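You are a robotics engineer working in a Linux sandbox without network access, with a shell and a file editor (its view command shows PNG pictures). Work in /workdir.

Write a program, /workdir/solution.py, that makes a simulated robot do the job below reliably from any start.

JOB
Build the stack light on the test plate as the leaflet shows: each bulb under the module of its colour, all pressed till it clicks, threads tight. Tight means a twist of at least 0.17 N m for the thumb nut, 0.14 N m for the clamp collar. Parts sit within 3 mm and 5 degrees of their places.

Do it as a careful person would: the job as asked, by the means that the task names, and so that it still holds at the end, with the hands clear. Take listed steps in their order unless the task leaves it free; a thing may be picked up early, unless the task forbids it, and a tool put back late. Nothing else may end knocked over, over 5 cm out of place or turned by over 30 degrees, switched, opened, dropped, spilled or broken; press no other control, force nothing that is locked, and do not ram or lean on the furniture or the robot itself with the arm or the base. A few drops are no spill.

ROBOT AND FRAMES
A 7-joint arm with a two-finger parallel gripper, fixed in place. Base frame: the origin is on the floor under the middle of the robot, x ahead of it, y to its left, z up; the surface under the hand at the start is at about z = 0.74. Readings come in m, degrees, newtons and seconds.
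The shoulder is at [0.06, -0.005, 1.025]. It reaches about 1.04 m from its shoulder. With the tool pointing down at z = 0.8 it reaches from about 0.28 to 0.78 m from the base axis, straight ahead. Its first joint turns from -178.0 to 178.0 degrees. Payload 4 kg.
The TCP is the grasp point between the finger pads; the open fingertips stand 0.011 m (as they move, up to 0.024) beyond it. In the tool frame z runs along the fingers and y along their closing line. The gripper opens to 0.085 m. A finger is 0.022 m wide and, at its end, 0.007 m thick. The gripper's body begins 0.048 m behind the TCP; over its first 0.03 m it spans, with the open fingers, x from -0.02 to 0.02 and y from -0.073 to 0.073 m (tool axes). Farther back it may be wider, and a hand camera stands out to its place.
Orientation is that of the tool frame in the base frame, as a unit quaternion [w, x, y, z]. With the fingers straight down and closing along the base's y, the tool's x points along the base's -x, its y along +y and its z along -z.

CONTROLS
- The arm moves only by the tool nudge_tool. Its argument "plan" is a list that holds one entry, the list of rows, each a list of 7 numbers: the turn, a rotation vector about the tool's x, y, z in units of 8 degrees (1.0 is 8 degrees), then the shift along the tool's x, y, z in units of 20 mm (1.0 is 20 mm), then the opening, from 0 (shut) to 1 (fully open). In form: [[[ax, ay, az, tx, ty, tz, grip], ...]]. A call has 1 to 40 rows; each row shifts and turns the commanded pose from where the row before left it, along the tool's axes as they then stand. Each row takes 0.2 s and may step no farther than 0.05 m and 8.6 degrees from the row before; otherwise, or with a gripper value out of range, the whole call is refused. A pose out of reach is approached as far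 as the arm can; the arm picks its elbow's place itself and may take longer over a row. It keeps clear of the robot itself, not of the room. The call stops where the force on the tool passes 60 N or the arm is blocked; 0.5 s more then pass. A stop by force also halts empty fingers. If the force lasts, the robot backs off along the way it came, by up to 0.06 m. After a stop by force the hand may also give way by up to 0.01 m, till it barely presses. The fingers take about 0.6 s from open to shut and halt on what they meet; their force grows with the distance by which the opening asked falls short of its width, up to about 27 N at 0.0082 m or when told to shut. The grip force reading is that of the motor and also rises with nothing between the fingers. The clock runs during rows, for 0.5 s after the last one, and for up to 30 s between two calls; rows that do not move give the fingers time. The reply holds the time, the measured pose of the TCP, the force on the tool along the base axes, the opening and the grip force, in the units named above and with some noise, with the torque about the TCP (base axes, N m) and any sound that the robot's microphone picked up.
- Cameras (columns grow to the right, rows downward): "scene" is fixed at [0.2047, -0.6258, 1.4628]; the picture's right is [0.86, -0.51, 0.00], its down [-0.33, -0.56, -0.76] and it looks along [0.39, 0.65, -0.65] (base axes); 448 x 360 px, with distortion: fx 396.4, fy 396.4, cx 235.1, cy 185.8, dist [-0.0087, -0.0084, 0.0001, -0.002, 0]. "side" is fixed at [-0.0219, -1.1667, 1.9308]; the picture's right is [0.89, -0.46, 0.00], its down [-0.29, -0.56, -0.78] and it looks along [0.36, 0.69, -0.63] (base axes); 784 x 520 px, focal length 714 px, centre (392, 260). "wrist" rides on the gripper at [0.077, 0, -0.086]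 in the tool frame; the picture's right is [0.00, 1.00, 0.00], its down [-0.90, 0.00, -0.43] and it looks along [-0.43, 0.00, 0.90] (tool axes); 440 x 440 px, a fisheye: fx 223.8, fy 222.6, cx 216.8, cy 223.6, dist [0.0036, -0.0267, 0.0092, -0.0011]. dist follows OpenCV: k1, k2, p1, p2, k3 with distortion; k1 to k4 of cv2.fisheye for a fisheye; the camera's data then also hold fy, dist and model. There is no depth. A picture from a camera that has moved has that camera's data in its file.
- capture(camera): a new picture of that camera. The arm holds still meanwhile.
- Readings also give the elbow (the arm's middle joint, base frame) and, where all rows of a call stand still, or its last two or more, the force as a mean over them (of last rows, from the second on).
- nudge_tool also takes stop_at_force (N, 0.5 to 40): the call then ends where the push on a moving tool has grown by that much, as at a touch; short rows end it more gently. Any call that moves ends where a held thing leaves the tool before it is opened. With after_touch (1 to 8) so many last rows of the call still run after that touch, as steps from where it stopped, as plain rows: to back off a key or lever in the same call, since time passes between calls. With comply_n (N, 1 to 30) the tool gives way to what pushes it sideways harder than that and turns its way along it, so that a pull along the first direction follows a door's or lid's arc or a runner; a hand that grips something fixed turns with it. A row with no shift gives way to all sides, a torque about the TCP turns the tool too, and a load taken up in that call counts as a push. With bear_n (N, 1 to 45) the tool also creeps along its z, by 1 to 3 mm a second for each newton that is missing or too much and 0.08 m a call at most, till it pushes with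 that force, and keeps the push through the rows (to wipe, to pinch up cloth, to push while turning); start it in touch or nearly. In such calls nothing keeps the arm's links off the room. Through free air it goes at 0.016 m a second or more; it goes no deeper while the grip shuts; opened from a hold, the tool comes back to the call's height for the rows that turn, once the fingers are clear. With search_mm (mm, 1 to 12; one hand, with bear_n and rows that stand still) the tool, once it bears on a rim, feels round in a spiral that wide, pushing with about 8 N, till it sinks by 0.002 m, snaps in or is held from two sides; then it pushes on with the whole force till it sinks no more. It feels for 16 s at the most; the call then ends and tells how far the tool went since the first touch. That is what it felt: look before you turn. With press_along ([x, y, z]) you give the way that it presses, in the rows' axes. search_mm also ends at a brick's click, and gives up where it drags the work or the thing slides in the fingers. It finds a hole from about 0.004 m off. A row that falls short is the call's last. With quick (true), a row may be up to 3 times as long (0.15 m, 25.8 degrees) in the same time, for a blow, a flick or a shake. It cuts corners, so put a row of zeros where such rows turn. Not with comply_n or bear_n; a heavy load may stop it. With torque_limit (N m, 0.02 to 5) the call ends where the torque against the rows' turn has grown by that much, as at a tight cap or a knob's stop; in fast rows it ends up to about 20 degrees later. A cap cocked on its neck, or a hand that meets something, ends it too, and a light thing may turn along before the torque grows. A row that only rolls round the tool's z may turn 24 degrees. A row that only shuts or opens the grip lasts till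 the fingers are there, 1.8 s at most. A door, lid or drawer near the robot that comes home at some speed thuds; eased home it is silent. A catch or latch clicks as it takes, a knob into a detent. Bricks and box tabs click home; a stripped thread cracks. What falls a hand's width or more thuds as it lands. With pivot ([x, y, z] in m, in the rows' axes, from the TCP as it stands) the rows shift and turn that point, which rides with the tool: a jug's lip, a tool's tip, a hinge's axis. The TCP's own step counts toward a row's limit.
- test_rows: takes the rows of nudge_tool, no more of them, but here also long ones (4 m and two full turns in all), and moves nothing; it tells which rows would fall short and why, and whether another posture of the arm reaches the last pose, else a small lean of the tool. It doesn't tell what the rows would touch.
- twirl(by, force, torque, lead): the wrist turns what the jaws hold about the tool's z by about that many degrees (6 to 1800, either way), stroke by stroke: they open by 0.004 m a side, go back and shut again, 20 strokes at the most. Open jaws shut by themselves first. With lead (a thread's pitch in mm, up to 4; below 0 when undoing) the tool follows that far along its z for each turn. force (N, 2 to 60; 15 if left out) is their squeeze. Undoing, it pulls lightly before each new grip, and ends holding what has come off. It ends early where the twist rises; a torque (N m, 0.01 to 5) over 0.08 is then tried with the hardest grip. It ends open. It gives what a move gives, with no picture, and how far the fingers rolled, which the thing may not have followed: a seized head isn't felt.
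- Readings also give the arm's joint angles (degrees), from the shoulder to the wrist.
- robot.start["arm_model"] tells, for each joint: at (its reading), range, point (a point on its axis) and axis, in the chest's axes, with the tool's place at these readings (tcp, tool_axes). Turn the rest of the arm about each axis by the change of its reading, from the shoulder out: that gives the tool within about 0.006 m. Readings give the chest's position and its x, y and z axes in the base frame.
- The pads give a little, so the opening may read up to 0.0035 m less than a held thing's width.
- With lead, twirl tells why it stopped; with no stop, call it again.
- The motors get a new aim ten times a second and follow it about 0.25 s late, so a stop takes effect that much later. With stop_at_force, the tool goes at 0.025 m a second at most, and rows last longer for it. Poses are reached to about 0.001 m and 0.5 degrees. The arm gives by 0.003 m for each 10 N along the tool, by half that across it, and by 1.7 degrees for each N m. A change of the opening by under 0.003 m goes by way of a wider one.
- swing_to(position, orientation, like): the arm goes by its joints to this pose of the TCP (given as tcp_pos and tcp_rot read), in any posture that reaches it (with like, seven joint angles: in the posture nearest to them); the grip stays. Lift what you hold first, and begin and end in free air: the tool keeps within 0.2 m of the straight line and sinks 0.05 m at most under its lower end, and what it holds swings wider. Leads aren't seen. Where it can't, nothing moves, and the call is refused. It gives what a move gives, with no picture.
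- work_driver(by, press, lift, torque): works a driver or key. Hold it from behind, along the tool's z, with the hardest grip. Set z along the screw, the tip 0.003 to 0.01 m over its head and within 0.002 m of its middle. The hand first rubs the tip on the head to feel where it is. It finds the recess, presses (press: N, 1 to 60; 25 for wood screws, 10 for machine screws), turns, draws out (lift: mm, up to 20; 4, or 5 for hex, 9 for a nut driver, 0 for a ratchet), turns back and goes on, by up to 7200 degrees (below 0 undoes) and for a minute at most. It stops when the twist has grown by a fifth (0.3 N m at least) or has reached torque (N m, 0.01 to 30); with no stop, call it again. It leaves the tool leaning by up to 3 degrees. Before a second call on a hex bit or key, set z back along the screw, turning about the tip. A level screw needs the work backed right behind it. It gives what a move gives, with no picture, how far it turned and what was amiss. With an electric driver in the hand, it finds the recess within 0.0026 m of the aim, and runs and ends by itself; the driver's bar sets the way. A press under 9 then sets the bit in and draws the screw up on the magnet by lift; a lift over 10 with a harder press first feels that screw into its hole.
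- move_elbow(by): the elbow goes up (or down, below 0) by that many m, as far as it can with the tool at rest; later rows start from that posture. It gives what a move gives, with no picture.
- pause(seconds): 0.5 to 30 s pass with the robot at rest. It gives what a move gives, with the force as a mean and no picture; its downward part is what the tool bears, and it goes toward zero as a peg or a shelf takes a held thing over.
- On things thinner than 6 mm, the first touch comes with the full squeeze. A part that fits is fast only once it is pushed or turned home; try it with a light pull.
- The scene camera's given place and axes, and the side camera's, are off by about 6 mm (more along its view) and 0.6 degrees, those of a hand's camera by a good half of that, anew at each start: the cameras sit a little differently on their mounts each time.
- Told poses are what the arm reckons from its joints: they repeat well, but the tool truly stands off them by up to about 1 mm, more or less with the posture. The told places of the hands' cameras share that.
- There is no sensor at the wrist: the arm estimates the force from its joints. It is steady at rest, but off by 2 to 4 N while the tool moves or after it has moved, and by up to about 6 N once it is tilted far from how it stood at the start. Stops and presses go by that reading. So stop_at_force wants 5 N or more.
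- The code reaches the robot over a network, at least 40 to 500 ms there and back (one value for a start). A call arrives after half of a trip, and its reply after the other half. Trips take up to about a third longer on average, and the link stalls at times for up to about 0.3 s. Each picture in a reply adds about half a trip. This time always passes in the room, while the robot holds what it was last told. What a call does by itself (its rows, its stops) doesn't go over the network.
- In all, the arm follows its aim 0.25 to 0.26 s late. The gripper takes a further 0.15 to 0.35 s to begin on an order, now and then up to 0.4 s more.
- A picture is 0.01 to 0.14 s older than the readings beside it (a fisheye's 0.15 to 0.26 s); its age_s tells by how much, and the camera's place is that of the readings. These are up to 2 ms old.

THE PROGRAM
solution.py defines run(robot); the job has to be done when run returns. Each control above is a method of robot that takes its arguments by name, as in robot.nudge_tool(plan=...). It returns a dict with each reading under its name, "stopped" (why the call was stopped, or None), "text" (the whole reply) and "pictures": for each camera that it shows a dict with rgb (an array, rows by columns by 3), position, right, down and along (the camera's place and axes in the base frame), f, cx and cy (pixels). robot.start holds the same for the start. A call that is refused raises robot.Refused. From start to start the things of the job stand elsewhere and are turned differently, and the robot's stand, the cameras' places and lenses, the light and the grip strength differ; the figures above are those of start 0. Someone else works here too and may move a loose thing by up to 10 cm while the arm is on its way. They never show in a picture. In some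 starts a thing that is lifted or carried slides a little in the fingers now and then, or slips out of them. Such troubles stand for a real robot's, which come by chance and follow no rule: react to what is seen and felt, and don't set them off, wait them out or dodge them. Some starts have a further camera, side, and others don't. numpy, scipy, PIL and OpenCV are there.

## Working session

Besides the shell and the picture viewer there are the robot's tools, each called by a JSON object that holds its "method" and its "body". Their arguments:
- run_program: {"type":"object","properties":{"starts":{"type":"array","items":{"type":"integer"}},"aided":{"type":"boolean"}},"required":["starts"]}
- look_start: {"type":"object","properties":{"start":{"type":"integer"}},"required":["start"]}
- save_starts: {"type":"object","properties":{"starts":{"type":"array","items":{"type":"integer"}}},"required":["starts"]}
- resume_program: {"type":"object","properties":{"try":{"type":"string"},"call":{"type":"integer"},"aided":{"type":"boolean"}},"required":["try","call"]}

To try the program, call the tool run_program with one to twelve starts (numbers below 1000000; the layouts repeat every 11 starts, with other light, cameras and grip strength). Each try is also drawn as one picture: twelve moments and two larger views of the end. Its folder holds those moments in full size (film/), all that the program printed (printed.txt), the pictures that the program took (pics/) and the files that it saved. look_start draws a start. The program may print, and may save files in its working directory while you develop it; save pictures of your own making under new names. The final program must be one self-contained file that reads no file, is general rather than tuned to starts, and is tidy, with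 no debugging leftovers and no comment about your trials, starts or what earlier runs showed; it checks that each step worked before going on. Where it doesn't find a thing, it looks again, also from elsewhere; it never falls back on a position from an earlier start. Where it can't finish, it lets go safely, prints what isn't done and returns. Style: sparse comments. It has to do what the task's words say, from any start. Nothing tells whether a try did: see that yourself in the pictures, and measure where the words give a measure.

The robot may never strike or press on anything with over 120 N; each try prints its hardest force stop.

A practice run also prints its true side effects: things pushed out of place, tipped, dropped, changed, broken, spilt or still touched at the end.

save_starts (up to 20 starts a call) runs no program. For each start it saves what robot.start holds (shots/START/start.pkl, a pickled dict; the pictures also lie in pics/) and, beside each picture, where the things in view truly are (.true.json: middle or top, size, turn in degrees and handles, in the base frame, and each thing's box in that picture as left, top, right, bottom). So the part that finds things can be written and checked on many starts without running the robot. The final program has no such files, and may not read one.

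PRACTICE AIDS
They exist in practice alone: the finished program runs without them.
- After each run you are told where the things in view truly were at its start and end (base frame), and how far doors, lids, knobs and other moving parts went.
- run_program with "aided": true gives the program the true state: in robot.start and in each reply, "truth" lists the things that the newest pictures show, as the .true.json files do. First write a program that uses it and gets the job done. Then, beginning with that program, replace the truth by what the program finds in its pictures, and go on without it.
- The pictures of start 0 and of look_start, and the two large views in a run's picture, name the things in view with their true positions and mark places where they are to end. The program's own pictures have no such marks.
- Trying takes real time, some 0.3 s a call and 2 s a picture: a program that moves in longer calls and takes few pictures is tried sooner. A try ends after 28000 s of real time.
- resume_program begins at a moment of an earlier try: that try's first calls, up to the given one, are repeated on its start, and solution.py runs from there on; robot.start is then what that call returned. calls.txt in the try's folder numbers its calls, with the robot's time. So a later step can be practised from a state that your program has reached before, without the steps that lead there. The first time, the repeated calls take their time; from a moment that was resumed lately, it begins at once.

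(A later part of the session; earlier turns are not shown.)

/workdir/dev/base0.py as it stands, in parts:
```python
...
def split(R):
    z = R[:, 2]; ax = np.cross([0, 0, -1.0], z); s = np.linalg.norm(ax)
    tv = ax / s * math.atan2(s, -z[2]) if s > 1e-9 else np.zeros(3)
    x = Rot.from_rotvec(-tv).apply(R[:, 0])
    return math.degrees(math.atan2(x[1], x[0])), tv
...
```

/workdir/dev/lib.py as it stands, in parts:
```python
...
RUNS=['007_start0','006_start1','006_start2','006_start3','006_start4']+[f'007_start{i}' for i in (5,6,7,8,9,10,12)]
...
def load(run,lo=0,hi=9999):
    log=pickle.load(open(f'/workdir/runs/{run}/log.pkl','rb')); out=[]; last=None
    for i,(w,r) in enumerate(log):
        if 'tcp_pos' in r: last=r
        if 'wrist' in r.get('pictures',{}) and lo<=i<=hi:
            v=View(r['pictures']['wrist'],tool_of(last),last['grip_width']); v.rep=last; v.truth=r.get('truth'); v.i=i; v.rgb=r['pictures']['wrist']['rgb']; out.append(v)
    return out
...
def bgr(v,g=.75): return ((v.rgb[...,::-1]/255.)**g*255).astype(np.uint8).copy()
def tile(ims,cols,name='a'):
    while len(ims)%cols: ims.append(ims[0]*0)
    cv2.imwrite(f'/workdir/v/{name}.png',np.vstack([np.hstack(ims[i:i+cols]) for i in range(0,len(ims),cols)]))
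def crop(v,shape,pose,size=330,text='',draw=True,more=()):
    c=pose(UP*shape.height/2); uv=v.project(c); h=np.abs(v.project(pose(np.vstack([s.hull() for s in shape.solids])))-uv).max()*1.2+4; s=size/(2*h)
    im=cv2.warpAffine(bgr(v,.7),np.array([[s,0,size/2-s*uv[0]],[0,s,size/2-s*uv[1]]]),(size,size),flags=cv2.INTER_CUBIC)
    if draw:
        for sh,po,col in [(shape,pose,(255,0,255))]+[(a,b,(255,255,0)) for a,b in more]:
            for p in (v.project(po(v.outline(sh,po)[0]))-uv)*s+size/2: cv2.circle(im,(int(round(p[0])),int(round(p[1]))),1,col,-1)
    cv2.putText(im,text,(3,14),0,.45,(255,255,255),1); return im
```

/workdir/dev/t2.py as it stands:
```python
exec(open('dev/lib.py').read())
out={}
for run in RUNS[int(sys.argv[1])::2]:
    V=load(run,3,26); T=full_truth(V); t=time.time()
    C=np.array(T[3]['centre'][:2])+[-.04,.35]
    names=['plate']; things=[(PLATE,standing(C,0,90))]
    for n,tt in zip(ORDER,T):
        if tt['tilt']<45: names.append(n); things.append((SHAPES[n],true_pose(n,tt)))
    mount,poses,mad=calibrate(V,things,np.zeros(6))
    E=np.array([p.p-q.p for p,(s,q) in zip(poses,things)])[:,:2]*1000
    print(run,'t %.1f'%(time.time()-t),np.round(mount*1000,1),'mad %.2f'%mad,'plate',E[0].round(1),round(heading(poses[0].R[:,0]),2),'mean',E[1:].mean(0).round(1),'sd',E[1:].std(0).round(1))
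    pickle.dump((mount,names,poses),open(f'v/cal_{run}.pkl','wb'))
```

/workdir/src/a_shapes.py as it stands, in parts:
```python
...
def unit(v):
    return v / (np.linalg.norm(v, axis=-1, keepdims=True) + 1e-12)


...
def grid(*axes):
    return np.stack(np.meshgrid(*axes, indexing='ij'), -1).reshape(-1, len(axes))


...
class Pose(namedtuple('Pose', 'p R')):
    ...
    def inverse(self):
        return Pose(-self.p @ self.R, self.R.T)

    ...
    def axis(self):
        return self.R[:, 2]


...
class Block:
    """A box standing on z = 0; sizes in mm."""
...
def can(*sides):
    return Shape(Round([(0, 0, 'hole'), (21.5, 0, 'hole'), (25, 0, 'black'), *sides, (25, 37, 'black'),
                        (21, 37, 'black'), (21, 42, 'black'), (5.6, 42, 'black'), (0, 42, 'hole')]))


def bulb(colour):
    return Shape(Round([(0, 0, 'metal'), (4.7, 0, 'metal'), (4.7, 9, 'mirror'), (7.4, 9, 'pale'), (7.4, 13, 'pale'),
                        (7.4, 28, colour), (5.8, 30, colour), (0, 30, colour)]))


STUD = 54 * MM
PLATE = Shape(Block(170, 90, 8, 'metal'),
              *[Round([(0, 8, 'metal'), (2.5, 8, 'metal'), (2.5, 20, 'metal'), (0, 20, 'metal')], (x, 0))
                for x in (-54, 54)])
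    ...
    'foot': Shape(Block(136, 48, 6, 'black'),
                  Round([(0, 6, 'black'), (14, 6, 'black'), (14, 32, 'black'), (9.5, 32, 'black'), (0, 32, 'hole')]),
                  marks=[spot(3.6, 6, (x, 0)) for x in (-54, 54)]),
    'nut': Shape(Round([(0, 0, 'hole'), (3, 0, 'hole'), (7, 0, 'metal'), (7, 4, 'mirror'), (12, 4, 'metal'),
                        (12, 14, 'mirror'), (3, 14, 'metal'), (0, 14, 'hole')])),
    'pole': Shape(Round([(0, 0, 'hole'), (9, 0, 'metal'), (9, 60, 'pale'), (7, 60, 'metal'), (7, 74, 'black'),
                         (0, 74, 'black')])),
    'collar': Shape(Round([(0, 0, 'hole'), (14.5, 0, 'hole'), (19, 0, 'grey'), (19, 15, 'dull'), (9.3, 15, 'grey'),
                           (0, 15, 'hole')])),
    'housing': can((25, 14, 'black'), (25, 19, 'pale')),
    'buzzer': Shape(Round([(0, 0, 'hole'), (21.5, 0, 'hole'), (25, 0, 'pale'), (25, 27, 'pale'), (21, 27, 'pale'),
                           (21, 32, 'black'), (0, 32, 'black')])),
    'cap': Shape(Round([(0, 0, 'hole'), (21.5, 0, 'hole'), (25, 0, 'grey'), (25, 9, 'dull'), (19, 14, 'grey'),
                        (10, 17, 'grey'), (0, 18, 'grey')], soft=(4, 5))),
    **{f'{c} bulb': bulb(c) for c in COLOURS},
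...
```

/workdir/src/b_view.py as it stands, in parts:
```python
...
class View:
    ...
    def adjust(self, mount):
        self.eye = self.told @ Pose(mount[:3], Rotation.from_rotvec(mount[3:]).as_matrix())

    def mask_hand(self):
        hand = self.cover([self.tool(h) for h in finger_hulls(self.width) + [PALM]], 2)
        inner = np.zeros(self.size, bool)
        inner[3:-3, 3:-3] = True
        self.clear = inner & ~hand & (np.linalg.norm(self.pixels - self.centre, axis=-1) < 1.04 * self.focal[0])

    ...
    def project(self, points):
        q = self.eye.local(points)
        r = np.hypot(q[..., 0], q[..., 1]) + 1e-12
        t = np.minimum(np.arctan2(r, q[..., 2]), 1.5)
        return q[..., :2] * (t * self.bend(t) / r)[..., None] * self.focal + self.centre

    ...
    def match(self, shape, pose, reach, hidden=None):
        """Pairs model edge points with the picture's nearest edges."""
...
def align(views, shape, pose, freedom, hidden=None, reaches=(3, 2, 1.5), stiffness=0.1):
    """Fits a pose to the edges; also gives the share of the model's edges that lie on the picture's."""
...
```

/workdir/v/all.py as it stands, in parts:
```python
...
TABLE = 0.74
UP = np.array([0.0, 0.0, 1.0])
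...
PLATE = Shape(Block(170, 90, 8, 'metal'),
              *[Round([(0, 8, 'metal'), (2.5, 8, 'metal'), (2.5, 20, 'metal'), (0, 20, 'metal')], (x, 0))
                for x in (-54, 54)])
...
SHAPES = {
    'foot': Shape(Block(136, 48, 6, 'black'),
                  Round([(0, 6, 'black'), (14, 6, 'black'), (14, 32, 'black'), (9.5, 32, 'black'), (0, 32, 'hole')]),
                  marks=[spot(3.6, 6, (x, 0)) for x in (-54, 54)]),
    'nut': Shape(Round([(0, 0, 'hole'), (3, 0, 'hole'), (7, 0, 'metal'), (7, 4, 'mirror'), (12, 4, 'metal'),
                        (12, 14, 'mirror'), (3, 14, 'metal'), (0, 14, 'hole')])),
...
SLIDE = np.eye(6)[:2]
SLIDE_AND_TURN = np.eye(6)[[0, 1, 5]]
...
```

```bash
cd /workdir; cat > dev/t3.py <<'E'
exec(open('dev/lib.py').read())
D=[]
for run in RUNS:
    mount,names,poses=pickle.load(open(f'v/cal_{run}.pkl','rb'))
    V=load(run,3,33)
    for v in V: v.adjust(mount); v.mask_hand(); v.log=None; v.pixels=None
    D.append((run,V,names,poses))
def per_rim(kind):
    acc={}
    for run,V,names,poses in D:
        for n,p in zip(names,poses):
            if not n.endswith(kind): continue
            sh=SHAPES.get(n,PLATE); W=[v for v in V if np.linalg.norm(v.eye.p-p.p)<.27]
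            if len(W)<2: continue
            p,sup=align(W,sh,p,SLIDE if sh.round else SLIDE_AND_TURN)
            for v in W:
                m=v.match(sh,p,2.0)
                if not m: continue
                pts,found,nrm,w=m; e=((found-v.project(p(pts)))*nrm).sum(1)
                for s in sh.solids+sh.marks:
                    if isinstance(s,Round):
                        q=pts-s.at; r=np.hypot(q[:,0],q[:,1]); out=unit(q*[1,1,0]); sel=[((round(c[0]*1e3,1),round(c[1]*1e3,1)),(abs(r-c[0])<1e-6)&(abs(q[:,2]-c[1])<1e-6),out) for c in s.rims]
                        sel+=[(('wall',round(a[0]*1e3,1),round(a[1]*1e3,1)),(abs(r-a[0])<1e-6)&(q[:,2]>a[1]+1e-5)&(q[:,2]<b[1]-1e-5),out) for a,b in s.walls]
                    else:
                        sel=[(('box',k,z),(abs(abs(pts[:,k])-s.half[k])<1e-7)&(abs(pts[:,2]-z)<1e-7),np.sign(pts)*np.eye(3)[k]) for k in (0,1) for z in (0,s.top)]
                    for key,i,out in sel:
                        if i.any():
                            J=[((v.project(p(pts[i]+d*1e-4))-v.project(p(pts[i])))*nrm[i]).sum(1)*10 for d in (out[i],UP)]
                            acc.setdefault(key,[]).append(np.c_[J[0],J[1],e[i],w[i]])
    print('==',kind)
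    for k,a in acc.items():
        a=np.vstack(a); w=a[:,3]
        f=lambda x,:(a[:,:2]@x-a[:,2])*w
        x=least_squares(lambda x:np.r_[f(x),x*.3],[0,0],loss='cauchy',f_scale=.4).x
        z=least_squares(lambda x:np.r_[f(np.array([0,x[0]])),x*.3],[0],loss='cauchy',f_scale=.4).x
        print('  ',k,'n',len(a),'w %.2f'%w.mean(),'dr,dz',x.round(2),'dz only',z.round(2),'mad %.2f'%np.median(abs(a[:,:2]@x-a[:,2])[w>.3]) if (w>.3).any() else '')
for k in sys.argv[1:]: per_rim(k)
E
export OMP_NUM_THREADS=1; python3 dev/t3.py plate foot nut pole collar housing buzzer cap bulb module
```

```text
== plate
   ('box', 0, 0.008) n 1941 w 0.84 dr,dz [-0.39 -0.6 ] dz only [-1.28] mad 0.39
   ('box', 1, 0) n 655 w 0.80 dr,dz [-0.3   0.93] dz only [1.38] mad 0.49
   ('box', 1, 0.008) n 3633 w 0.76 dr,dz [-0.32 -0.11] dz only [-0.85] mad 0.49
   (np.float64(2.5), np.float64(8.0)) n 1176 w 0.94 dr,dz [-0.04  1.25] dz only [1.37] mad 0.51
   (np.float64(2.5), np.float64(20.0)) n 2064 w 0.83 dr,dz [-0.33  0.69] dz only [0.29] mad 0.60
   ('wall', np.float64(2.5), np.float64(8.0)) n 1035 w 0.93 dr,dz [0.06 0.  ] dz only [0.] mad 0.56
   ('box', 0, 0) n 89 w 0.44 dr,dz [-0.76 -0.79] dz only [0.12] mad 0.47
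== foot
   ('box', 0, 0) n 41 w 1.00 dr,dz [-0.06  0.92] dz only [1.01] mad 0.19
   ('box', 0, 0.006) n 297 w 0.96 dr,dz [-0.17  0.22] dz only [-0.09] mad 0.16
   ('box', 1, 0) n 505 w 1.00 dr,dz [-0.25  0.71] dz only [1.17] mad 0.21
   ('box', 1, 0.006) n 810 w 0.93 dr,dz [ 0.07 -0.26] dz only [-0.26] mad 0.21
   (np.float64(14.0), np.float64(6.0)) n 460 w 0.52 dr,dz [-0.24  0.69] dz only [1.08] mad 0.23
   (np.float64(14.0), np.float64(32.0)) n 632 w 0.62 dr,dz [-0.16 -0.22] dz only [-0.36] mad 0.27
   (np.float64(9.5), np.float64(32.0)) n 503 w 0.96 dr,dz [-0.27 -1.09] dz only [-1.21] mad 0.25
   ('wall', np.float64(14.0), np.float64(6.0)) n 335 w 0.34 dr,dz [-0.07  0.  ] dz only [0.] mad 0.62
   (np.float64(3.6), np.float64(6.0)) n 733 w 0.81 dr,dz [0.03 0.09] dz only [0.1] mad 0.28
== nut
   (np.float64(12.0), np.float64(4.0)) n 1481 w 0.52 dr,dz [-0.55  0.23] dz only [1.19] mad 0.46
   (np.float64(12.0), np.float64(14.0)) n 2628 w 0.77 dr,dz [-0.4  -0.15] dz only [-0.15] mad 0.25
   (np.float64(3.0), np.float64(14.0)) n 1313 w 1.00 dr,dz [-0.23  0.  ] dz only [0.02] mad 0.22
   ('wall', np.float64(12.0), np.float64(4.0)) n 448 w 0.68 dr,dz [-0.61  0.  ] dz only [0.] mad 0.52
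   (np.float64(7.0), np.float64(0.0)) n 16 w 0.91 dr,dz [-0.22 -1.51] dz only [-1.36] mad 0.78
== pole
   (np.float64(9.0), np.float64(0.0)) n 82 w 0.83 dr,dz [-0.11  0.6 ] dz only [0.74] mad 0.43
   ('wall', np.float64(9.0), np.float64(0.0)) n 165 w 0.88 dr,dz [-0.13  0.  ] dz only [0.] mad 0.33
   (np.float64(9.0), np.float64(60.0)) n 78 w 0.93 dr,dz [-0.04 -0.33] dz only [-0.31] mad 0.56
   (np.float64(7.0), np.float64(60.0)) n 52 w 0.67 dr,dz [0.01 0.3 ] dz only [0.28] mad 0.43
   (np.float64(7.0), np.float64(74.0)) n 104 w 0.90 dr,dz [ 0.04 -1.  ] dz only [-0.89] mad 0.42
   ('wall', np.float64(7.0), np.float64(60.0)) n 40 w 1.00 dr,dz [-0.03  0.  ] dz only [0.] mad 0.30
== collar
   (np.float64(19.0), np.float64(0.0)) n 296 w 0.70 dr,dz [-0.18  0.2 ] dz only [0.45] mad 0.24
   (np.float64(19.0), np.float64(15.0)) n 558 w 0.75 dr,dz [-0.32 -0.33] dz only [-0.26] mad 0.22
   (np.float64(9.3), np.float64(15.0)) n 355 w 1.00 dr,dz [-0.11 -0.16] dz only [-0.15] mad 0.27
   ('wall', np.float64(19.0), np.float64(0.0)) n 118 w 0.70 dr,dz [-0.04  0.  ] dz only [0.] mad 0.40
== housing
   (np.float64(25.0), np.float64(0.0)) n 917 w 0.91 dr,dz [-0.04  0.53] dz only [0.6] mad 0.27
   (np.float64(25.0), np.float64(14.0)) n 907 w 0.95 dr,dz [-0.21  0.23] dz only [0.62] mad 0.41
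   (np.float64(25.0), np.float64(19.0)) n 901 w 0.97 dr,dz [-0.25  1.44] dz only [1.89] mad 0.26
   (np.float64(25.0), np.float64(37.0)) n 1464 w 0.69 dr,dz [-0.17 -1.35] dz only [-1.57] mad 0.41
   (np.float64(21.0), np.float64(37.0)) n 769 w 0.61 dr,dz [-0.59 -2.02] dz only [-1.24] mad 0.60
   (np.float64(21.0), np.float64(42.0)) n 1433 w 0.88 dr,dz [ 0.06 -0.64] dz only [-0.64] mad 0.35
   (np.float64(5.6), np.float64(42.0)) n 646 w 0.98 dr,dz [-0.   -0.39] dz only [-0.39] mad 0.40
   ('wall', np.float64(25.0), np.float64(0.0)) n 320 w 0.73 dr,dz [-0.67  0.  ] dz only [0.] mad 0.77
   ('wall', np.float64(25.0), np.float64(19.0)) n 348 w 0.99 dr,dz [-0.26  0.  ] dz only [0.] mad 0.31
   ('wall', np.float64(21.0), np.float64(37.0)) n 110 w 0.53 dr,dz [-0.25  0.  ] dz only [0.] mad 0.58
== buzzer
   (np.float64(25.0), np.float64(0.0)) n 1148 w 0.46 dr,dz [-0.27  1.13] dz only [1.72] mad 0.41
   (np.float64(25.0), np.float64(27.0)) n 1917 w 0.85 dr,dz [ 0.01 -0.66] dz only [-0.67] mad 0.38
   (np.float64(21.0), np.float64(27.0)) n 918 w 0.93 dr,dz [-0.18  0.36] dz only [0.71] mad 0.24
   (np.float64(21.0), np.float64(32.0)) n 1785 w 0.84 dr,dz [ 0.11 -0.72] dz only [-0.56] mad 0.33
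   ('wall', np.float64(25.0), np.float64(0.0)) n 633 w 0.72 dr,dz [-0.37  0.  ] dz only [0.] mad 0.43
   ('wall', np.float64(21.0), np.float64(27.0)) n 138 w 0.93 dr,dz [-0.06  0.  ] dz only [0.] mad 0.21
== cap
   (np.float64(25.0), np.float64(0.0)) n 680 w 0.88 dr,dz [-0.23 -1.97] dz only [-1.54] mad 0.73
   (np.float64(25.0), np.float64(9.0)) n 1274 w 0.76 dr,dz [0.44 1.34] dz only [1.44] mad 0.45
   ('wall', np.float64(25.0), np.float64(0.0)) n 123 w 0.66 dr,dz [0.07 0.  ] dz only [0.] mad 0.60
== bulb
   (np.float64(4.7), np.float64(0.0)) n 1169 w 0.61 dr,dz [-0.05  0.43] dz only [0.51] mad 0.48
   (np.float64(7.4), np.float64(9.0)) n 1574 w 0.76 dr,dz [-0.37 -0.53] dz only [0.05] mad 0.47
   (np.float64(7.4), np.float64(13.0)) n 1560 w 0.93 dr,dz [-0.38  0.44] dz only [1.03] mad 0.31
   (np.float64(7.4), np.float64(28.0)) n 2440 w 0.94 dr,dz [-0.02 -0.25] dz only [-0.26] mad 0.26
   (np.float64(5.8), np.float64(30.0)) n 2415 w 0.76 dr,dz [-0.05  0.14] dz only [0.13] mad 0.43
   ('wall', np.float64(7.4), np.float64(13.0)) n 1049 w 0.96 dr,dz [-0.27  0.  ] dz only [0.] mad 0.27
   ('wall', np.float64(4.7), np.float64(0.0)) n 117 w 0.50 dr,dz [0.03 0.  ] dz only [0.] mad 0.38
== module
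   (np.float64(25.0), np.float64(0.0)) n 2548 w 0.76 dr,dz [-0.5   0.47] dz only [1.31] mad 0.31
   (np.float64(25.0), np.float64(31.0)) n 2056 w 0.98 dr,dz [-0.16 -0.15] dz only [0.11] mad 0.23
   (np.float64(25.0), np.float64(37.0)) n 3047 w 0.71 dr,dz [-0.17 -0.83] dz only [-0.99] mad 0.44
   (np.float64(21.0), np.float64(37.0)) n 1723 w 0.62 dr,dz [-0.04 -0.89] dz only [-0.83] mad 0.32
   (np.float64(21.0), np.float64(42.0)) n 2906 w 0.87 dr,dz [-0.02 -0.08] dz only [-0.07] mad 0.30
   (np.float64(5.6), np.float64(42.0)) n 1304 w 0.96 dr,dz [-0.08  0.06] dz only [0.1] mad 0.32
   ('wall', np.float64(25.0), np.float64(0.0)) n 1406 w 0.86 dr,dz [-0.87  0.  ] dz only [0.] mad 0.50
   ('wall', np.float64(25.0), np.float64(31.0)) n 235 w 1.00 dr,dz [-0.2  0. ] dz only [0.] mad 0.23
   ('wall', np.float64(21.0), np.float64(37.0)) n 227 w 0.50 dr,dz [-0.55  0.  ] dz only [0.] mad 0.47
```

```bash
cd /workdir; cat > dev/t4.py <<'E'
exec(open('dev/lib.py').read())
kinds=sys.argv[1].split(','); out={k:[] for k in kinds}
for run in RUNS:
    mount,names,poses=pickle.load(open(f'v/cal_{run}.pkl','rb'))
    V=load(run,3,33)
    for v in V: v.adjust(mount); v.mask_hand(); v.log=None; v.pixels=None
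    for n,p in zip(names,poses):
        for k in kinds:
            if n.endswith(k):
                sh=SHAPES.get(n,PLATE)
                for v in V:
                    d=v.eye.p-p.p; uv=v.project(p.p)
                    if 70<uv[0]<370 and 50<uv[1]<240: out[k].append((np.linalg.norm(d)-.06*min(1.2,np.hypot(d[0],d[1])/d[2]),run,v,sh,p))
ims=[]
for k in kinds:
    seen=set()
    for d,run,v,sh,p in sorted(out[k],key=lambda o:o[0]):
        if run in seen: continue
        seen.add(run); p,sup=align([v],sh,p,SLIDE if sh.round else SLIDE_AND_TURN)
        ims.append(crop(v,sh,p,420,f'{run} {v.i} {sup:.2f}'))
        if len(seen)==4: break
tile(ims,4)
E
python3 dev/t4.py housing,module,cap,foot
```

```text
(no output)
```

View /workdir/v/a.png

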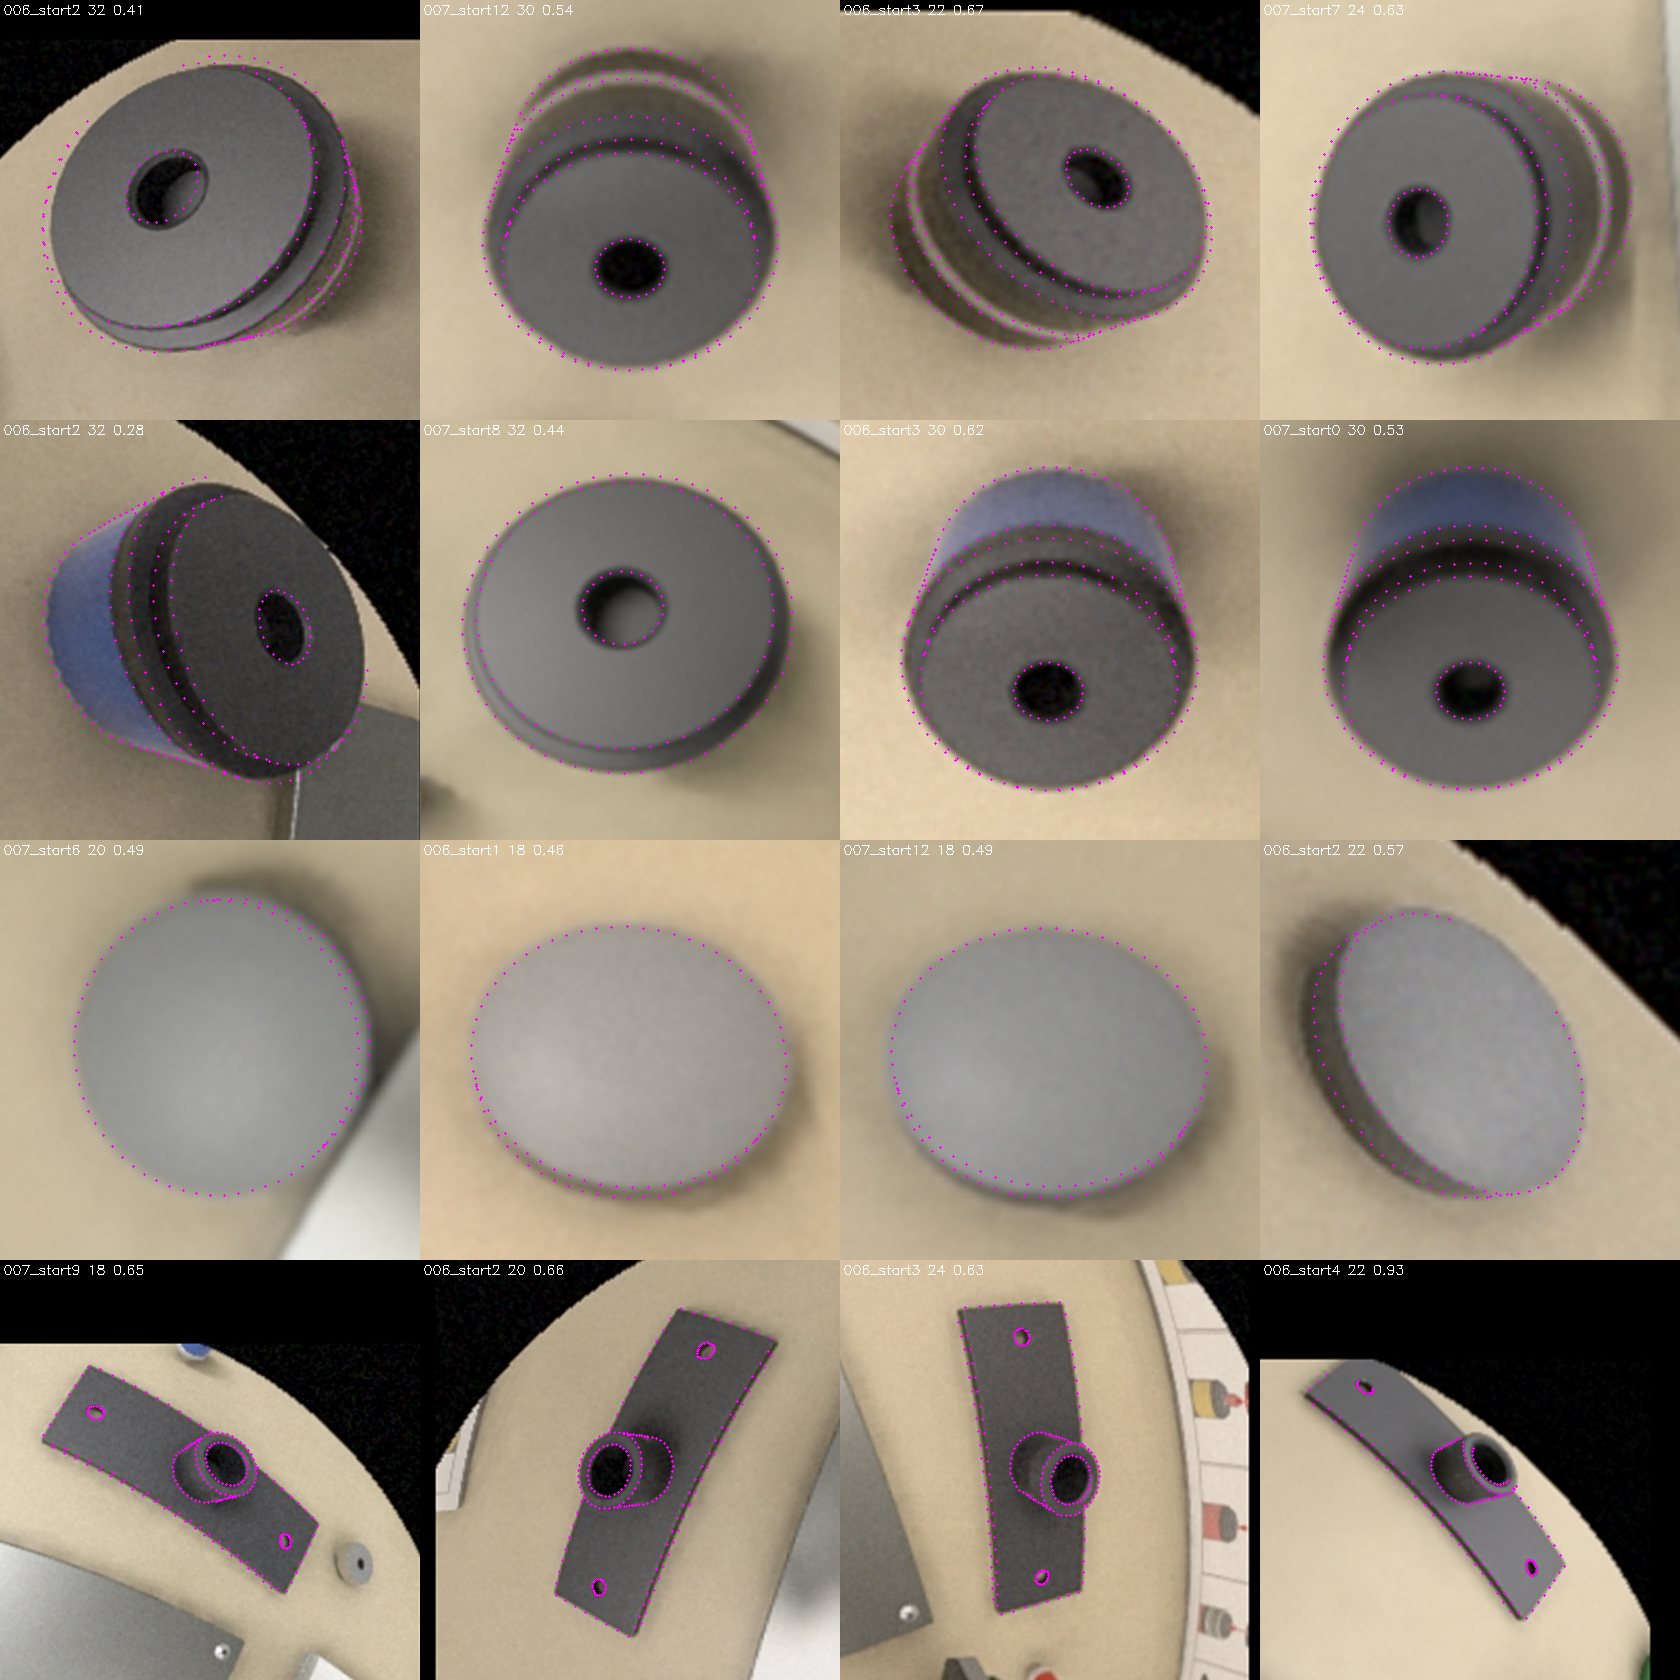

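```bash
cd /workdir; python3 - <<'E'
s=open('src/a_shapes.py').read()
s=s.replace("""*sides, (25, 37, 'black'),
                        (21, 37, 'black'),""","""*sides, (25, 35, 'black'),
                        (21, 35, 'black'),""")
s=s.replace("can((25, 14, 'black'), (25, 19, 'pale'))","can((25, 15, 'black'), (25, 21, 'pale'))")
s=s.replace("""(25, 9, 'dull'), (19, 14, 'grey'),
                        (10, 17, 'grey'),""","""(25, 12, 'dull'), (19, 14.6, 'grey'),
                        (10, 17, 'grey'),""")
s=s.replace("(7.4, 13, 'pale')","(7.4, 14, 'pale')")
s=s.replace("""(12, 4, 'metal'),
                        (12, 14, 'mirror'), (3, 14, 'metal')""","""(11.7, 4, 'metal'),
                        (11.7, 14, 'mirror'), (2.8, 14, 'metal')""")
s=s.replace("(19, 0, 'grey'), (19, 15, 'dull')","(18.7, 0, 'grey'), (18.7, 15, 'dull')")
s=s.replace("Block(170, 90, 8","Block(169.5, 89.5, 8")
open('src/a_shapes.py','w').write(s)
E
export OMP_NUM_THREADS=1; python3 dev/t2.py 0 & python3 dev/t2.py 1; wait;  python3 dev/t3.py plate foot nut pole collar housing buzzer cap bulb module | grep -v wall | sed 's/np.float64//g'
```

```text
006_start1 t 5.8 [-2.   1.9 -2.   2.6  2.8 -4.9] mad 0.26 plate [0.3 0.9] 89.69 mean [0.  0.7] sd [0.4 0.4]
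006_start3 t 6.7 [ 3.4 -0.2  7.8 -4.3 -0.9  2.8] mad 0.27 plate [0.3 0.5] 89.82 mean [0.1 0.4] sd [0.3 0.3]
007_start5 t 4.9 [-0.1  3.7 -5.2 -4.1 -1.2  2.9] mad 0.24 plate [1.5 0. ] 89.79 mean [1.3 0.4] sd [0.6 0.6]
007_start7 t 7.3 [ 2.2  0.3  3.1 -1.2 -2.8  8.1] mad 0.29 plate [0.9 0.7] 89.77 mean [0.7 0.9] sd [0.4 0.4]
007_start9 t 6.1 [-0.6  0.3  7.7  1.5 -4.2 -1.6] mad 0.29 plate [0.2 0.1] 89.74 mean [0.  0.3] sd [0.6 0.2]
007_start12 t 5.3 [-0.1  3.8 -1.9  0.6 -7.1  2.6] mad 0.24 plate [-0.  0.] 89.8 mean [-0.4  0.2] sd [0.4 0.3]
007_start0 t 5.6 [-0.6 -0.3  3.5  4.2  0.3 -2.9] mad 0.27 plate [-0.   1.4] 89.69 mean [-0.3  1.7] sd [0.5 0.5]
006_start2 t 6.1 [ 0.3  1.2  7.  -4.2  5.6  2.5] mad 0.27 plate [0.7 0.3] 89.83 mean [0.5 0.3] sd [0.6 0.5]
006_start4 t 5.3 [-3.3  0.7 -7.3 -3.   5.9  4. ] mad 0.29 plate [ 1.3 -0.8] 89.64 mean [ 0.9 -0.8] sd [0.5 0.5]
007_start6 t 8.8 [-0.5 -0.3 -0.9 -4.7  1.5 -7.6] mad 0.28 plate [1.9 1. ] 90.07 mean [2.2 1. ] sd [0.8 0.8]
007_start8 t 8.4 [ 4.4  1.   3.5  3.2  2.  -1.2] mad 0.27 plate [ 0.6 -0. ] 89.82 mean [0.6 0.3] sd [0.3 0.5]
007_start10 t 5.7 [-2.8  3.3  0.3 -3.2 -3.2  1.3] mad 0.28 plate [-0.6 -0.1] 89.78 mean [-0.6  0.5] sd [0.4 0.3]
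== plate
   ('box', 0, 0.008) n 1941 w 0.85 dr,dz [-0.24 -0.64] dz only [-1.04] mad 0.36
   ('box', 1, 0) n 705 w 0.82 dr,dz [-0.25  0.78] dz only [1.17] mad 0.50
   ('box', 1, 0.008) n 3633 w 0.78 dr,dz [-0.26 -0.04] dz only [-0.57] mad 0.47
   ((2.5), (8.0)) n 1175 w 0.94 dr,dz [-0.06  1.14] dz only [1.3] mad 0.51
   ((2.5), (20.0)) n 2062 w 0.84 dr,dz [-0.38  0.71] dz only [0.18] mad 0.59
   ('box', 0, 0) n 89 w 0.47 dr,dz [-0.86 -1.07] dz only [0.84] mad 0.48
== foot
   ('box', 0, 0) n 41 w 1.00 dr,dz [-0.18  0.71] dz only [1.] mad 0.15
   ('box', 0, 0.006) n 313 w 0.96 dr,dz [-0.19  0.07] dz only [-0.28] mad 0.17
   ('box', 1, 0) n 528 w 1.00 dr,dz [-0.35  0.53] dz only [1.19] mad 0.20
   ('box', 1, 0.006) n 850 w 0.93 dr,dz [ 0.04 -0.29] dz only [-0.29] mad 0.21
   ((14.0), (6.0)) n 480 w 0.54 dr,dz [-0.31  0.54] dz only [1.03] mad 0.22
   ((14.0), (32.0)) n 677 w 0.65 dr,dz [-0.18 -0.26] dz only [-0.4] mad 0.27
   ((9.5), (32.0)) n 535 w 0.96 dr,dz [-0.27 -1.12] dz only [-1.2] mad 0.25
   ((3.6), (6.0)) n 773 w 0.82 dr,dz [0.02 0.04] dz only [0.04] mad 0.26
== nut
   ((11.7), (4.0)) n 1507 w 0.51 dr,dz [-0.25  0.59] dz only [1.04] mad 0.35
   ((11.7), (14.0)) n 2669 w 0.77 dr,dz [-0.15 -0.1 ] dz only [-0.1] mad 0.21
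   ((2.8), (14.0)) n 1335 w 1.00 dr,dz [-0.04  0.03] dz only [0.03] mad 0.20
   ((7.0), (0.0)) n 18 w 0.88 dr,dz [ 0.61 -1.  ] dz only [-1.43] mad 0.39
== pole
   ((9.0), (0.0)) n 91 w 0.58 dr,dz [-0.12  0.1 ] dz only [0.33] mad 0.38
   ((9.0), (60.0)) n 78 w 0.93 dr,dz [-0.03 -0.52] dz only [-0.53] mad 0.46
   ((7.0), (60.0)) n 52 w 0.67 dr,dz [-0.02  0.19] dz only [0.21] mad 0.35
   ((7.0), (74.0)) n 104 w 0.81 dr,dz [ 0.06 -1.38] dz only [-1.28] mad 0.51
== collar
   ((18.7), (0.0)) n 296 w 0.71 dr,dz [-0.02  0.29] dz only [0.32] mad 0.20
   ((18.7), (15.0)) n 559 w 0.75 dr,dz [-0.11 -0.18] dz only [-0.16] mad 0.21
   ((9.3), (15.0)) n 356 w 1.00 dr,dz [-0.16 -0.03] dz only [-0.01] mad 0.27
== housing
   ((25.0), (0.0)) n 916 w 0.90 dr,dz [-0.05  0.88] dz only [0.97] mad 0.25
   ((25.0), (15.0)) n 908 w 0.96 dr,dz [-0.21 -0.45] dz only [-0.07] mad 0.35
   ((25.0), (21.0)) n 898 w 0.99 dr,dz [-0.22 -0.15] dz only [0.22] mad 0.26
   ((25.0), (35.0)) n 1341 w 0.65 dr,dz [-0.08 -0.03] dz only [-0.14] mad 0.32
   ((21.0), (35.0)) n 778 w 0.52 dr,dz [-0.2   0.16] dz only [0.49] mad 0.37
   ((21.0), (42.0)) n 1436 w 0.88 dr,dz [ 0.03 -0.59] dz only [-0.59] mad 0.30
   ((5.6), (42.0)) n 647 w 0.98 dr,dz [-0.01 -0.29] dz only [-0.29] mad 0.41
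== buzzer
   ((25.0), (0.0)) n 1143 w 0.46 dr,dz [-0.27  1.09] dz only [1.67] mad 0.40
   ((25.0), (27.0)) n 1917 w 0.84 dr,dz [-0.   -0.73] dz only [-0.73] mad 0.38
   ((21.0), (27.0)) n 921 w 0.93 dr,dz [-0.2   0.27] dz only [0.65] mad 0.24
   ((21.0), (32.0)) n 1786 w 0.84 dr,dz [ 0.08 -0.76] dz only [-0.64] mad 0.32
== cap
   ((25.0), (0.0)) n 682 w 0.88 dr,dz [0.03 0.25] dz only [0.19] mad 0.30
   ((25.0), (12.0)) n 1299 w 0.87 dr,dz [0.13 0.43] dz only [0.44] mad 0.27
== bulb
   ((4.7), (0.0)) n 1169 w 0.61 dr,dz [-0.05  0.53] dz only [0.61] mad 0.46
   ((7.4), (9.0)) n 1575 w 0.75 dr,dz [-0.34 -0.41] dz only [0.12] mad 0.45
   ((7.4), (14.0)) n 1556 w 0.93 dr,dz [-0.37 -0.4 ] dz only [0.18] mad 0.27
   ((7.4), (28.0)) n 2440 w 0.94 dr,dz [-0.03 -0.2 ] dz only [-0.2] mad 0.25
   ((5.8), (30.0)) n 2416 w 0.77 dr,dz [-0.06  0.16] dz only [0.15] mad 0.42
== module
   ((25.0), (0.0)) n 2576 w 0.76 dr,dz [-0.47  0.29] dz only [1.08] mad 0.31
   ((25.0), (31.0)) n 2072 w 0.98 dr,dz [-0.13 -0.34] dz only [-0.12] mad 0.26
   ((25.0), (35.0)) n 2839 w 0.73 dr,dz [ 0.07 -0.09] dz only [0.02] mad 0.40
   ((21.0), (35.0)) n 1762 w 0.62 dr,dz [0.09 0.93] dz only [0.79] mad 0.30
   ((21.0), (42.0)) n 2920 w 0.87 dr,dz [-0.01 -0.31] dz only [-0.31] mad 0.29
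   ((5.6), (42.0)) n 1297 w 0.97 dr,dz [-0.07 -0.11] dz only [-0.08] mad 0.34
```

```bash
cd /workdir; python3 - <<'E'
s=open('src/a_shapes.py').read()
s=s.replace("(21, 42, 'black'), (5.6, 42, 'black'), (0, 42, 'hole')","(21, 41.7, 'black'), (5.6, 41.7, 'black'), (0, 41.7, 'hole')")
s=s.replace("(25, 12, 'dull')","(25, 12.5, 'dull')").replace("(19, 14.6, 'grey')","(19, 15, 'grey')")
s=s.replace("(14, 32, 'black'), (9.5, 32, 'black'), (0, 32, 'hole')","(14, 31.5, 'black'), (9.3, 31.5, 'black'), (0, 31.5, 'hole')")
s=s.replace("(7, 74, 'black'),\n                         (0, 74, 'black')","(7, 73, 'black'),\n                         (0, 73, 'black')")
s=s.replace("(25, 27, 'pale'), (21, 27, 'pale'),\n                           (21, 32, 'black'), (0, 32, 'black')","(25, 26.7, 'pale'), (21, 26.7, 'pale'),\n                           (21, 31.5, 'black'), (0, 31.5, 'black')")
s=s.replace("(2.5, 20, 'metal'), (0, 20, 'metal')","(2.5, 20.5, 'metal'), (0, 20.5, 'metal')")
open('src/a_shapes.py','w').write(s)
E
cat > dev/t5.py <<'E'
exec(open('dev/lib.py').read())
import re
res={}; ims=[]
for run in RUNS:
    mount,names,poses=pickle.load(open(f'v/cal_{run}.pkl','rb'))
    V={v.i:v for v in load(run,28)}
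    L=[re.match(r'(.*) (look|down|shut|lift|carry|back) t=.* (\d+)$',l) for l in open(f'runs/{run}/printed.txt')]
    L=[(m[1],m[2],int(m[3])) for m in L if m]
    for k,(nm,tag,i) in enumerate(L):
        if tag!='look' or k+5>=len(L) or L[k+5][1]!='back': continue
        W=[V[L[k+j][2]] for j in range(6)]
        for v in W: v.adjust(mount); v.mask_hand()
        j=min(range(1,len(names)),key=lambda j:np.linalg.norm(poses[j].p[:2]-W[1].tool.p[:2])); n=names[j]; sh=SHAPES[n]
        if not n.endswith(nm.split()[-1]): continue
        F=SLIDE if sh.round else SLIDE_AND_TURN
        pa,sa=align(W[:1],sh,poses[j],F); pb,sb=align(W[1:2],sh,pa,F)
        # tool pose from the camera
        M=W[1].tool.inverse()@W[1].told
        tool=[v.told@M.inverse() for v in W]
        h=tool[1].inverse()@pb; row=[*((pa.p-pb.p)@tool[1].R*1000)[:2]]; sups=[sa,sb]
        for v,t in zip(W[2:],tool[2:]):
            fr=np.zeros((4,6)); fr[:3,:3]=t.R.T; fr[3,3:]=t.R[:,1]
            p,s=align([v],sh,t@h,fr,stiffness=.3); q=t.inverse()@p
            d=(q(UP*sh.height/2)-h(UP*sh.height/2))*1000; row+=[*d,np.degrees(q.axis[0]-h.axis[0])]; sups.append(s)
            if v is W[4] and len(sys.argv)>1 and sys.argv[1] in n: ims.append(crop(v,sh,p,330,f'{run} {v.i} {s:.2f}'))
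        res.setdefault(n.split()[-1],[]).append(row+sups)
for k,a in res.items():
    a=np.array(a); print(k,len(a),'look-down mean',a[:,:2].mean(0).round(2),'sd',a[:,:2].std(0).round(2),'support min',a[:,-6:].min(0).round(2))
    h=a[:,2:18].reshape(len(a),4,4)
    print('   shut: mean',h[:,0].mean(0).round(2),'sd',h[:,0].std(0).round(2),' later-shut: mean',(h[:,1:]-h[:,:1]).mean((0,1)).round(2),'sd',(h[:,1:]-h[:,:1]).std((0,1)).round(2),'max',abs(h[:,1:]-h[:,:1]).max((0,1)).round(2))
if ims: tile(ims,5)
E
python3 dev/t5.py bulb
```

```text
module 11 look-down mean [0.14 0.05] sd [0.25 0.29] support min [0.49 0.47 0.42 0.49 0.53 0.5 ]
   shut: mean [-0.1   0.11 -0.03  0.8 ] sd [0.23 0.85 0.34 0.28]  later-shut: mean [-0.26 -0.05  0.23  0.26] sd [0.22 0.08 0.19 0.29] max [0.89 0.23 0.68 1.  ]
pole 8 look-down mean [-0.03 -0.12] sd [0.55 0.24] support min [0.47 0.48 0.49 0.51 0.61 0.52]
   shut: mean [-2.62 -0.04  2.1   1.75] sd [0.82 0.47 1.02 0.39]  later-shut: mean [ 1.03 -0.06  0.52 -3.03] sd [0.39 0.12 0.58 0.79] max [1.81 0.38 1.44 5.51]
bulb 11 look-down mean [ 0.09 -0.  ] sd [0.34 0.2 ] support min [0.45 0.44 0.37 0.6  0.58 0.59]
   shut: mean [ 0.31  0.26 -0.06 -0.9 ] sd [0.63 0.52 0.87 0.77]  later-shut: mean [-0.45 -0.03  0.35  1.13] sd [0.57 0.15 0.87 1.  ] max [1.64 0.35 2.24 3.14]
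collar 8 look-down mean [ 0.06 -0.21] sd [0.24 0.21] support min [0.76 0.64 0.75 0.72 0.68 0.76]
   shut: mean [-0.35 -0.49  0.53 -0.15] sd [0.31 0.79 0.3  0.31]  later-shut: mean [-0.28 -0.07  0.46  0.83] sd [0.14 0.05 0.19 0.52] max [0.47 0.17 0.87 1.92]
housing 8 look-down mean [ 0.33 -0.1 ] sd [0.17 0.18] support min [0.61 0.55 0.58 0.63 0.64 0.63]
   shut: mean [ 0.04 -0.04  0.07  0.63] sd [0.22 0.73 0.24 0.18]  later-shut: mean [-0.01 -0.06 -0.02  0.11] sd [0.06 0.05 0.15 0.15] max [0.16 0.17 0.45 0.44]
buzzer 5 look-down mean [ 0.08 -0.12] sd [0.37 0.16] support min [0.5  0.35 0.49 0.54 0.47 0.55]
   shut: mean [-0.57  0.2   0.81  0.2 ] sd [0.22 0.29 0.29 0.45]  later-shut: mean [-0.46  0.04  0.42  0.35] sd [0.25 0.06 0.22 0.28] max [0.88 0.14 0.8  0.76]
nut 9 look-down mean [ 0.16 -0.11] sd [0.22 0.23] support min [0.6  0.72 0.62 0.69 0.7  0.7 ]
   shut: mean [-1.86  0.24  1.87  2.22] sd [0.35 0.78 0.48 0.82]  later-shut: mean [-0.39 -0.02  0.45  0.55] sd [0.7  0.09 0.92 1.24] max [1.5  0.19 2.01 3.1 ]
cap 3 look-down mean [0.24 0.01] sd [0.11 0.39] support min [0.61 0.55 0.7  0.83 0.74 0.82]
   shut: mean [ 0.47  0.47 -0.63  0.26] sd [0.21 0.57 0.33 0.08]  later-shut: mean [-0.29 -0.06  0.42 -0.08] sd [0.11 0.02 0.17 0.17] max [0.46 0.08 0.7  0.36]
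foot 5 look-down mean [ 0.16 -0.06] sd [0.16 0.21] support min [0.45 0.39 0.39 0.46 0.46 0.47]
   shut: mean [-0.34 -0.2   0.38  0.52] sd [0.4  0.42 0.32 0.57]  later-shut: mean [-0.04 -0.09  0.07  0.11] sd [0.19 0.12 0.28 0.2 ] max [0.44 0.39 0.57 0.5 ]
```

View /workdir/v/a.png

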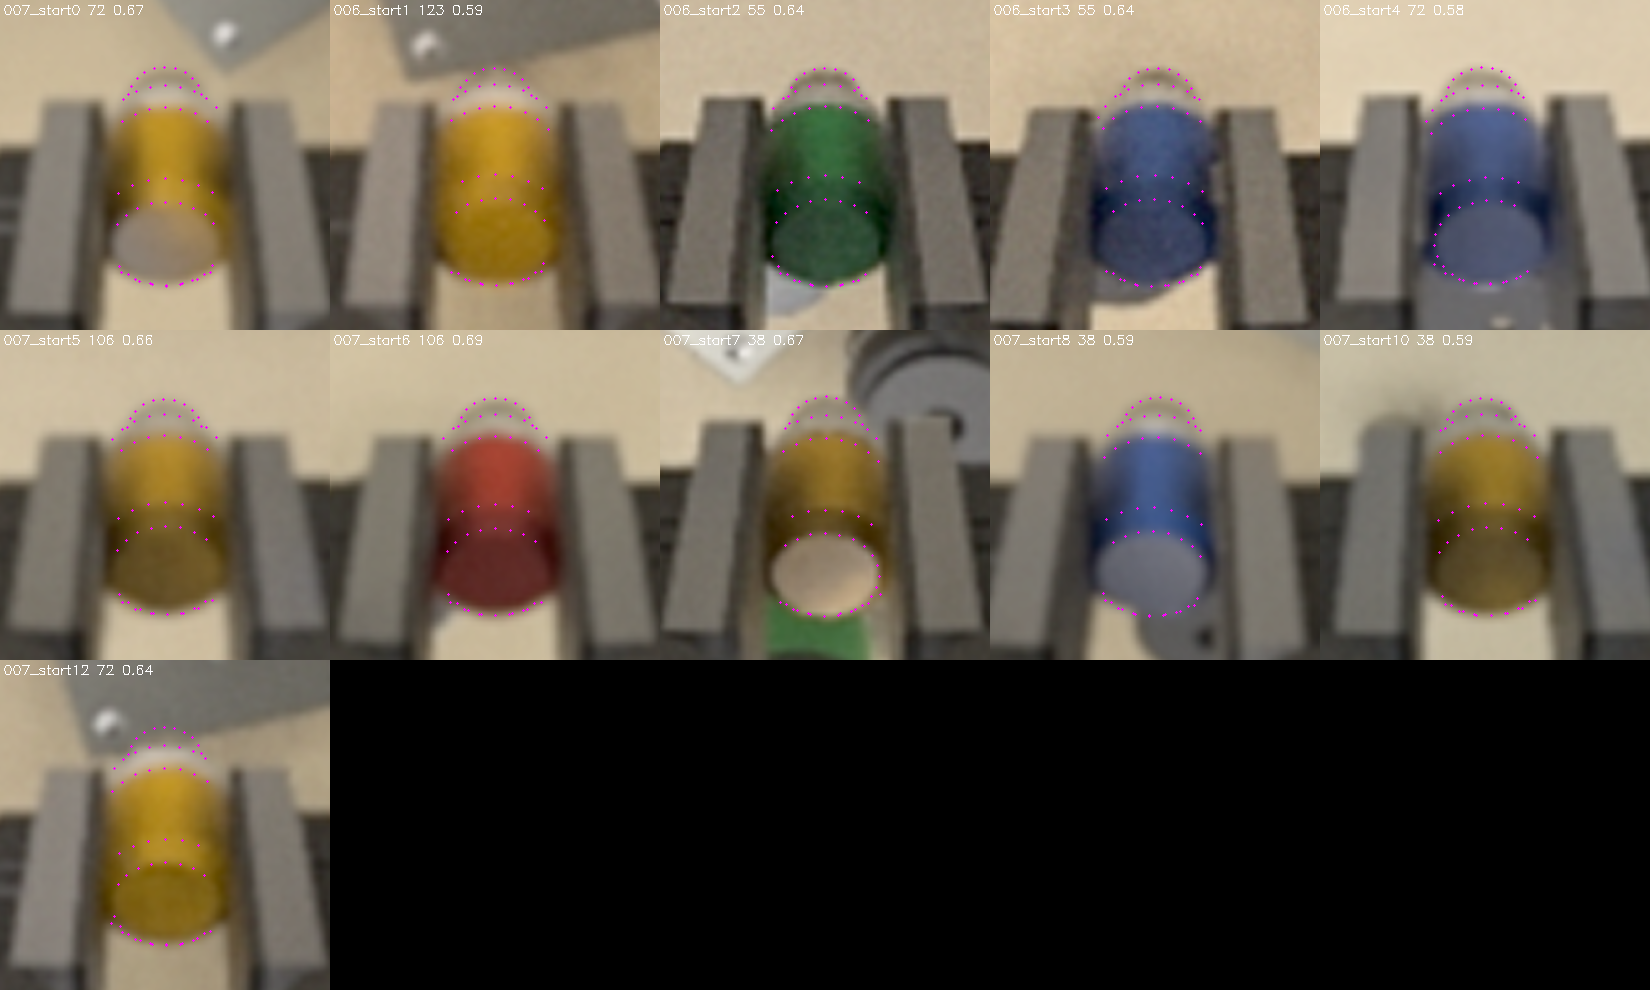

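```bash
cd /workdir; cat > dev/t6.py <<'E'
exec(open('dev/lib.py').read())
run='007_start0'
mount,names,poses=pickle.load(open(f'v/cal_{run}.pkl','rb'))
V=load(run,3,26)
for v in V: v.adjust(mount); v.mask_hand()
ims=[]
for z in (0.016,0.022):
  for k in (1,2):
    xs=np.arange(.64,.55,-.0004); ys=np.arange(-.02,-.34,-.0004)
    G=grid(xs,ys,[TABLE+z]).reshape(len(xs),len(ys),3); uv=V[k].project(G).astype(np.float32)
    im=cv2.remap(bgr(V[k]),uv[...,0],uv[...,1],cv2.INTER_CUBIC)
    for y in np.arange(-.04,-.33,-.02): cv2.line(im,(int((-.02-y)/.0004),0),(int((-.02-y)/.0004),8),(0,0,255))
    for x in np.arange(.63,.55,-.01): cv2.line(im,(0,int((.64-x)/.0004)),(8,int((.64-x)/.0004)),(0,0,255))
    ims.append(im)
tile(ims,2)
log=pickle.load(open(f'runs/{run}/log.pkl','rb')); P=log[0][1]['pictures']
cv2.imwrite('v/b.png',cv2.resize(P['scene']['rgb'][...,::-1],None,fx=3,fy=3,interpolation=cv2.INTER_CUBIC))
print({k:v for k,v in P['scene'].items() if k!='rgb'})
E
python3 dev/t6.py
```

```text
{'position': array([ 0.2047, -0.6258,  1.4628]), 'right': array([ 0.8604, -0.5096,  0.    ]), 'down': array([-0.3307, -0.5583, -0.7609]), 'along': array([ 0.3878,  0.6546, -0.6489]), 'f': 396.4, 'cx': 235.1, 'cy': 185.8, 'fy': 396.4, 'dist': array([-0.0087, -0.0084,  0.0001, -0.002 ,  0.    ]), 'model': 'radial', 'age_s': 0.085}
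```

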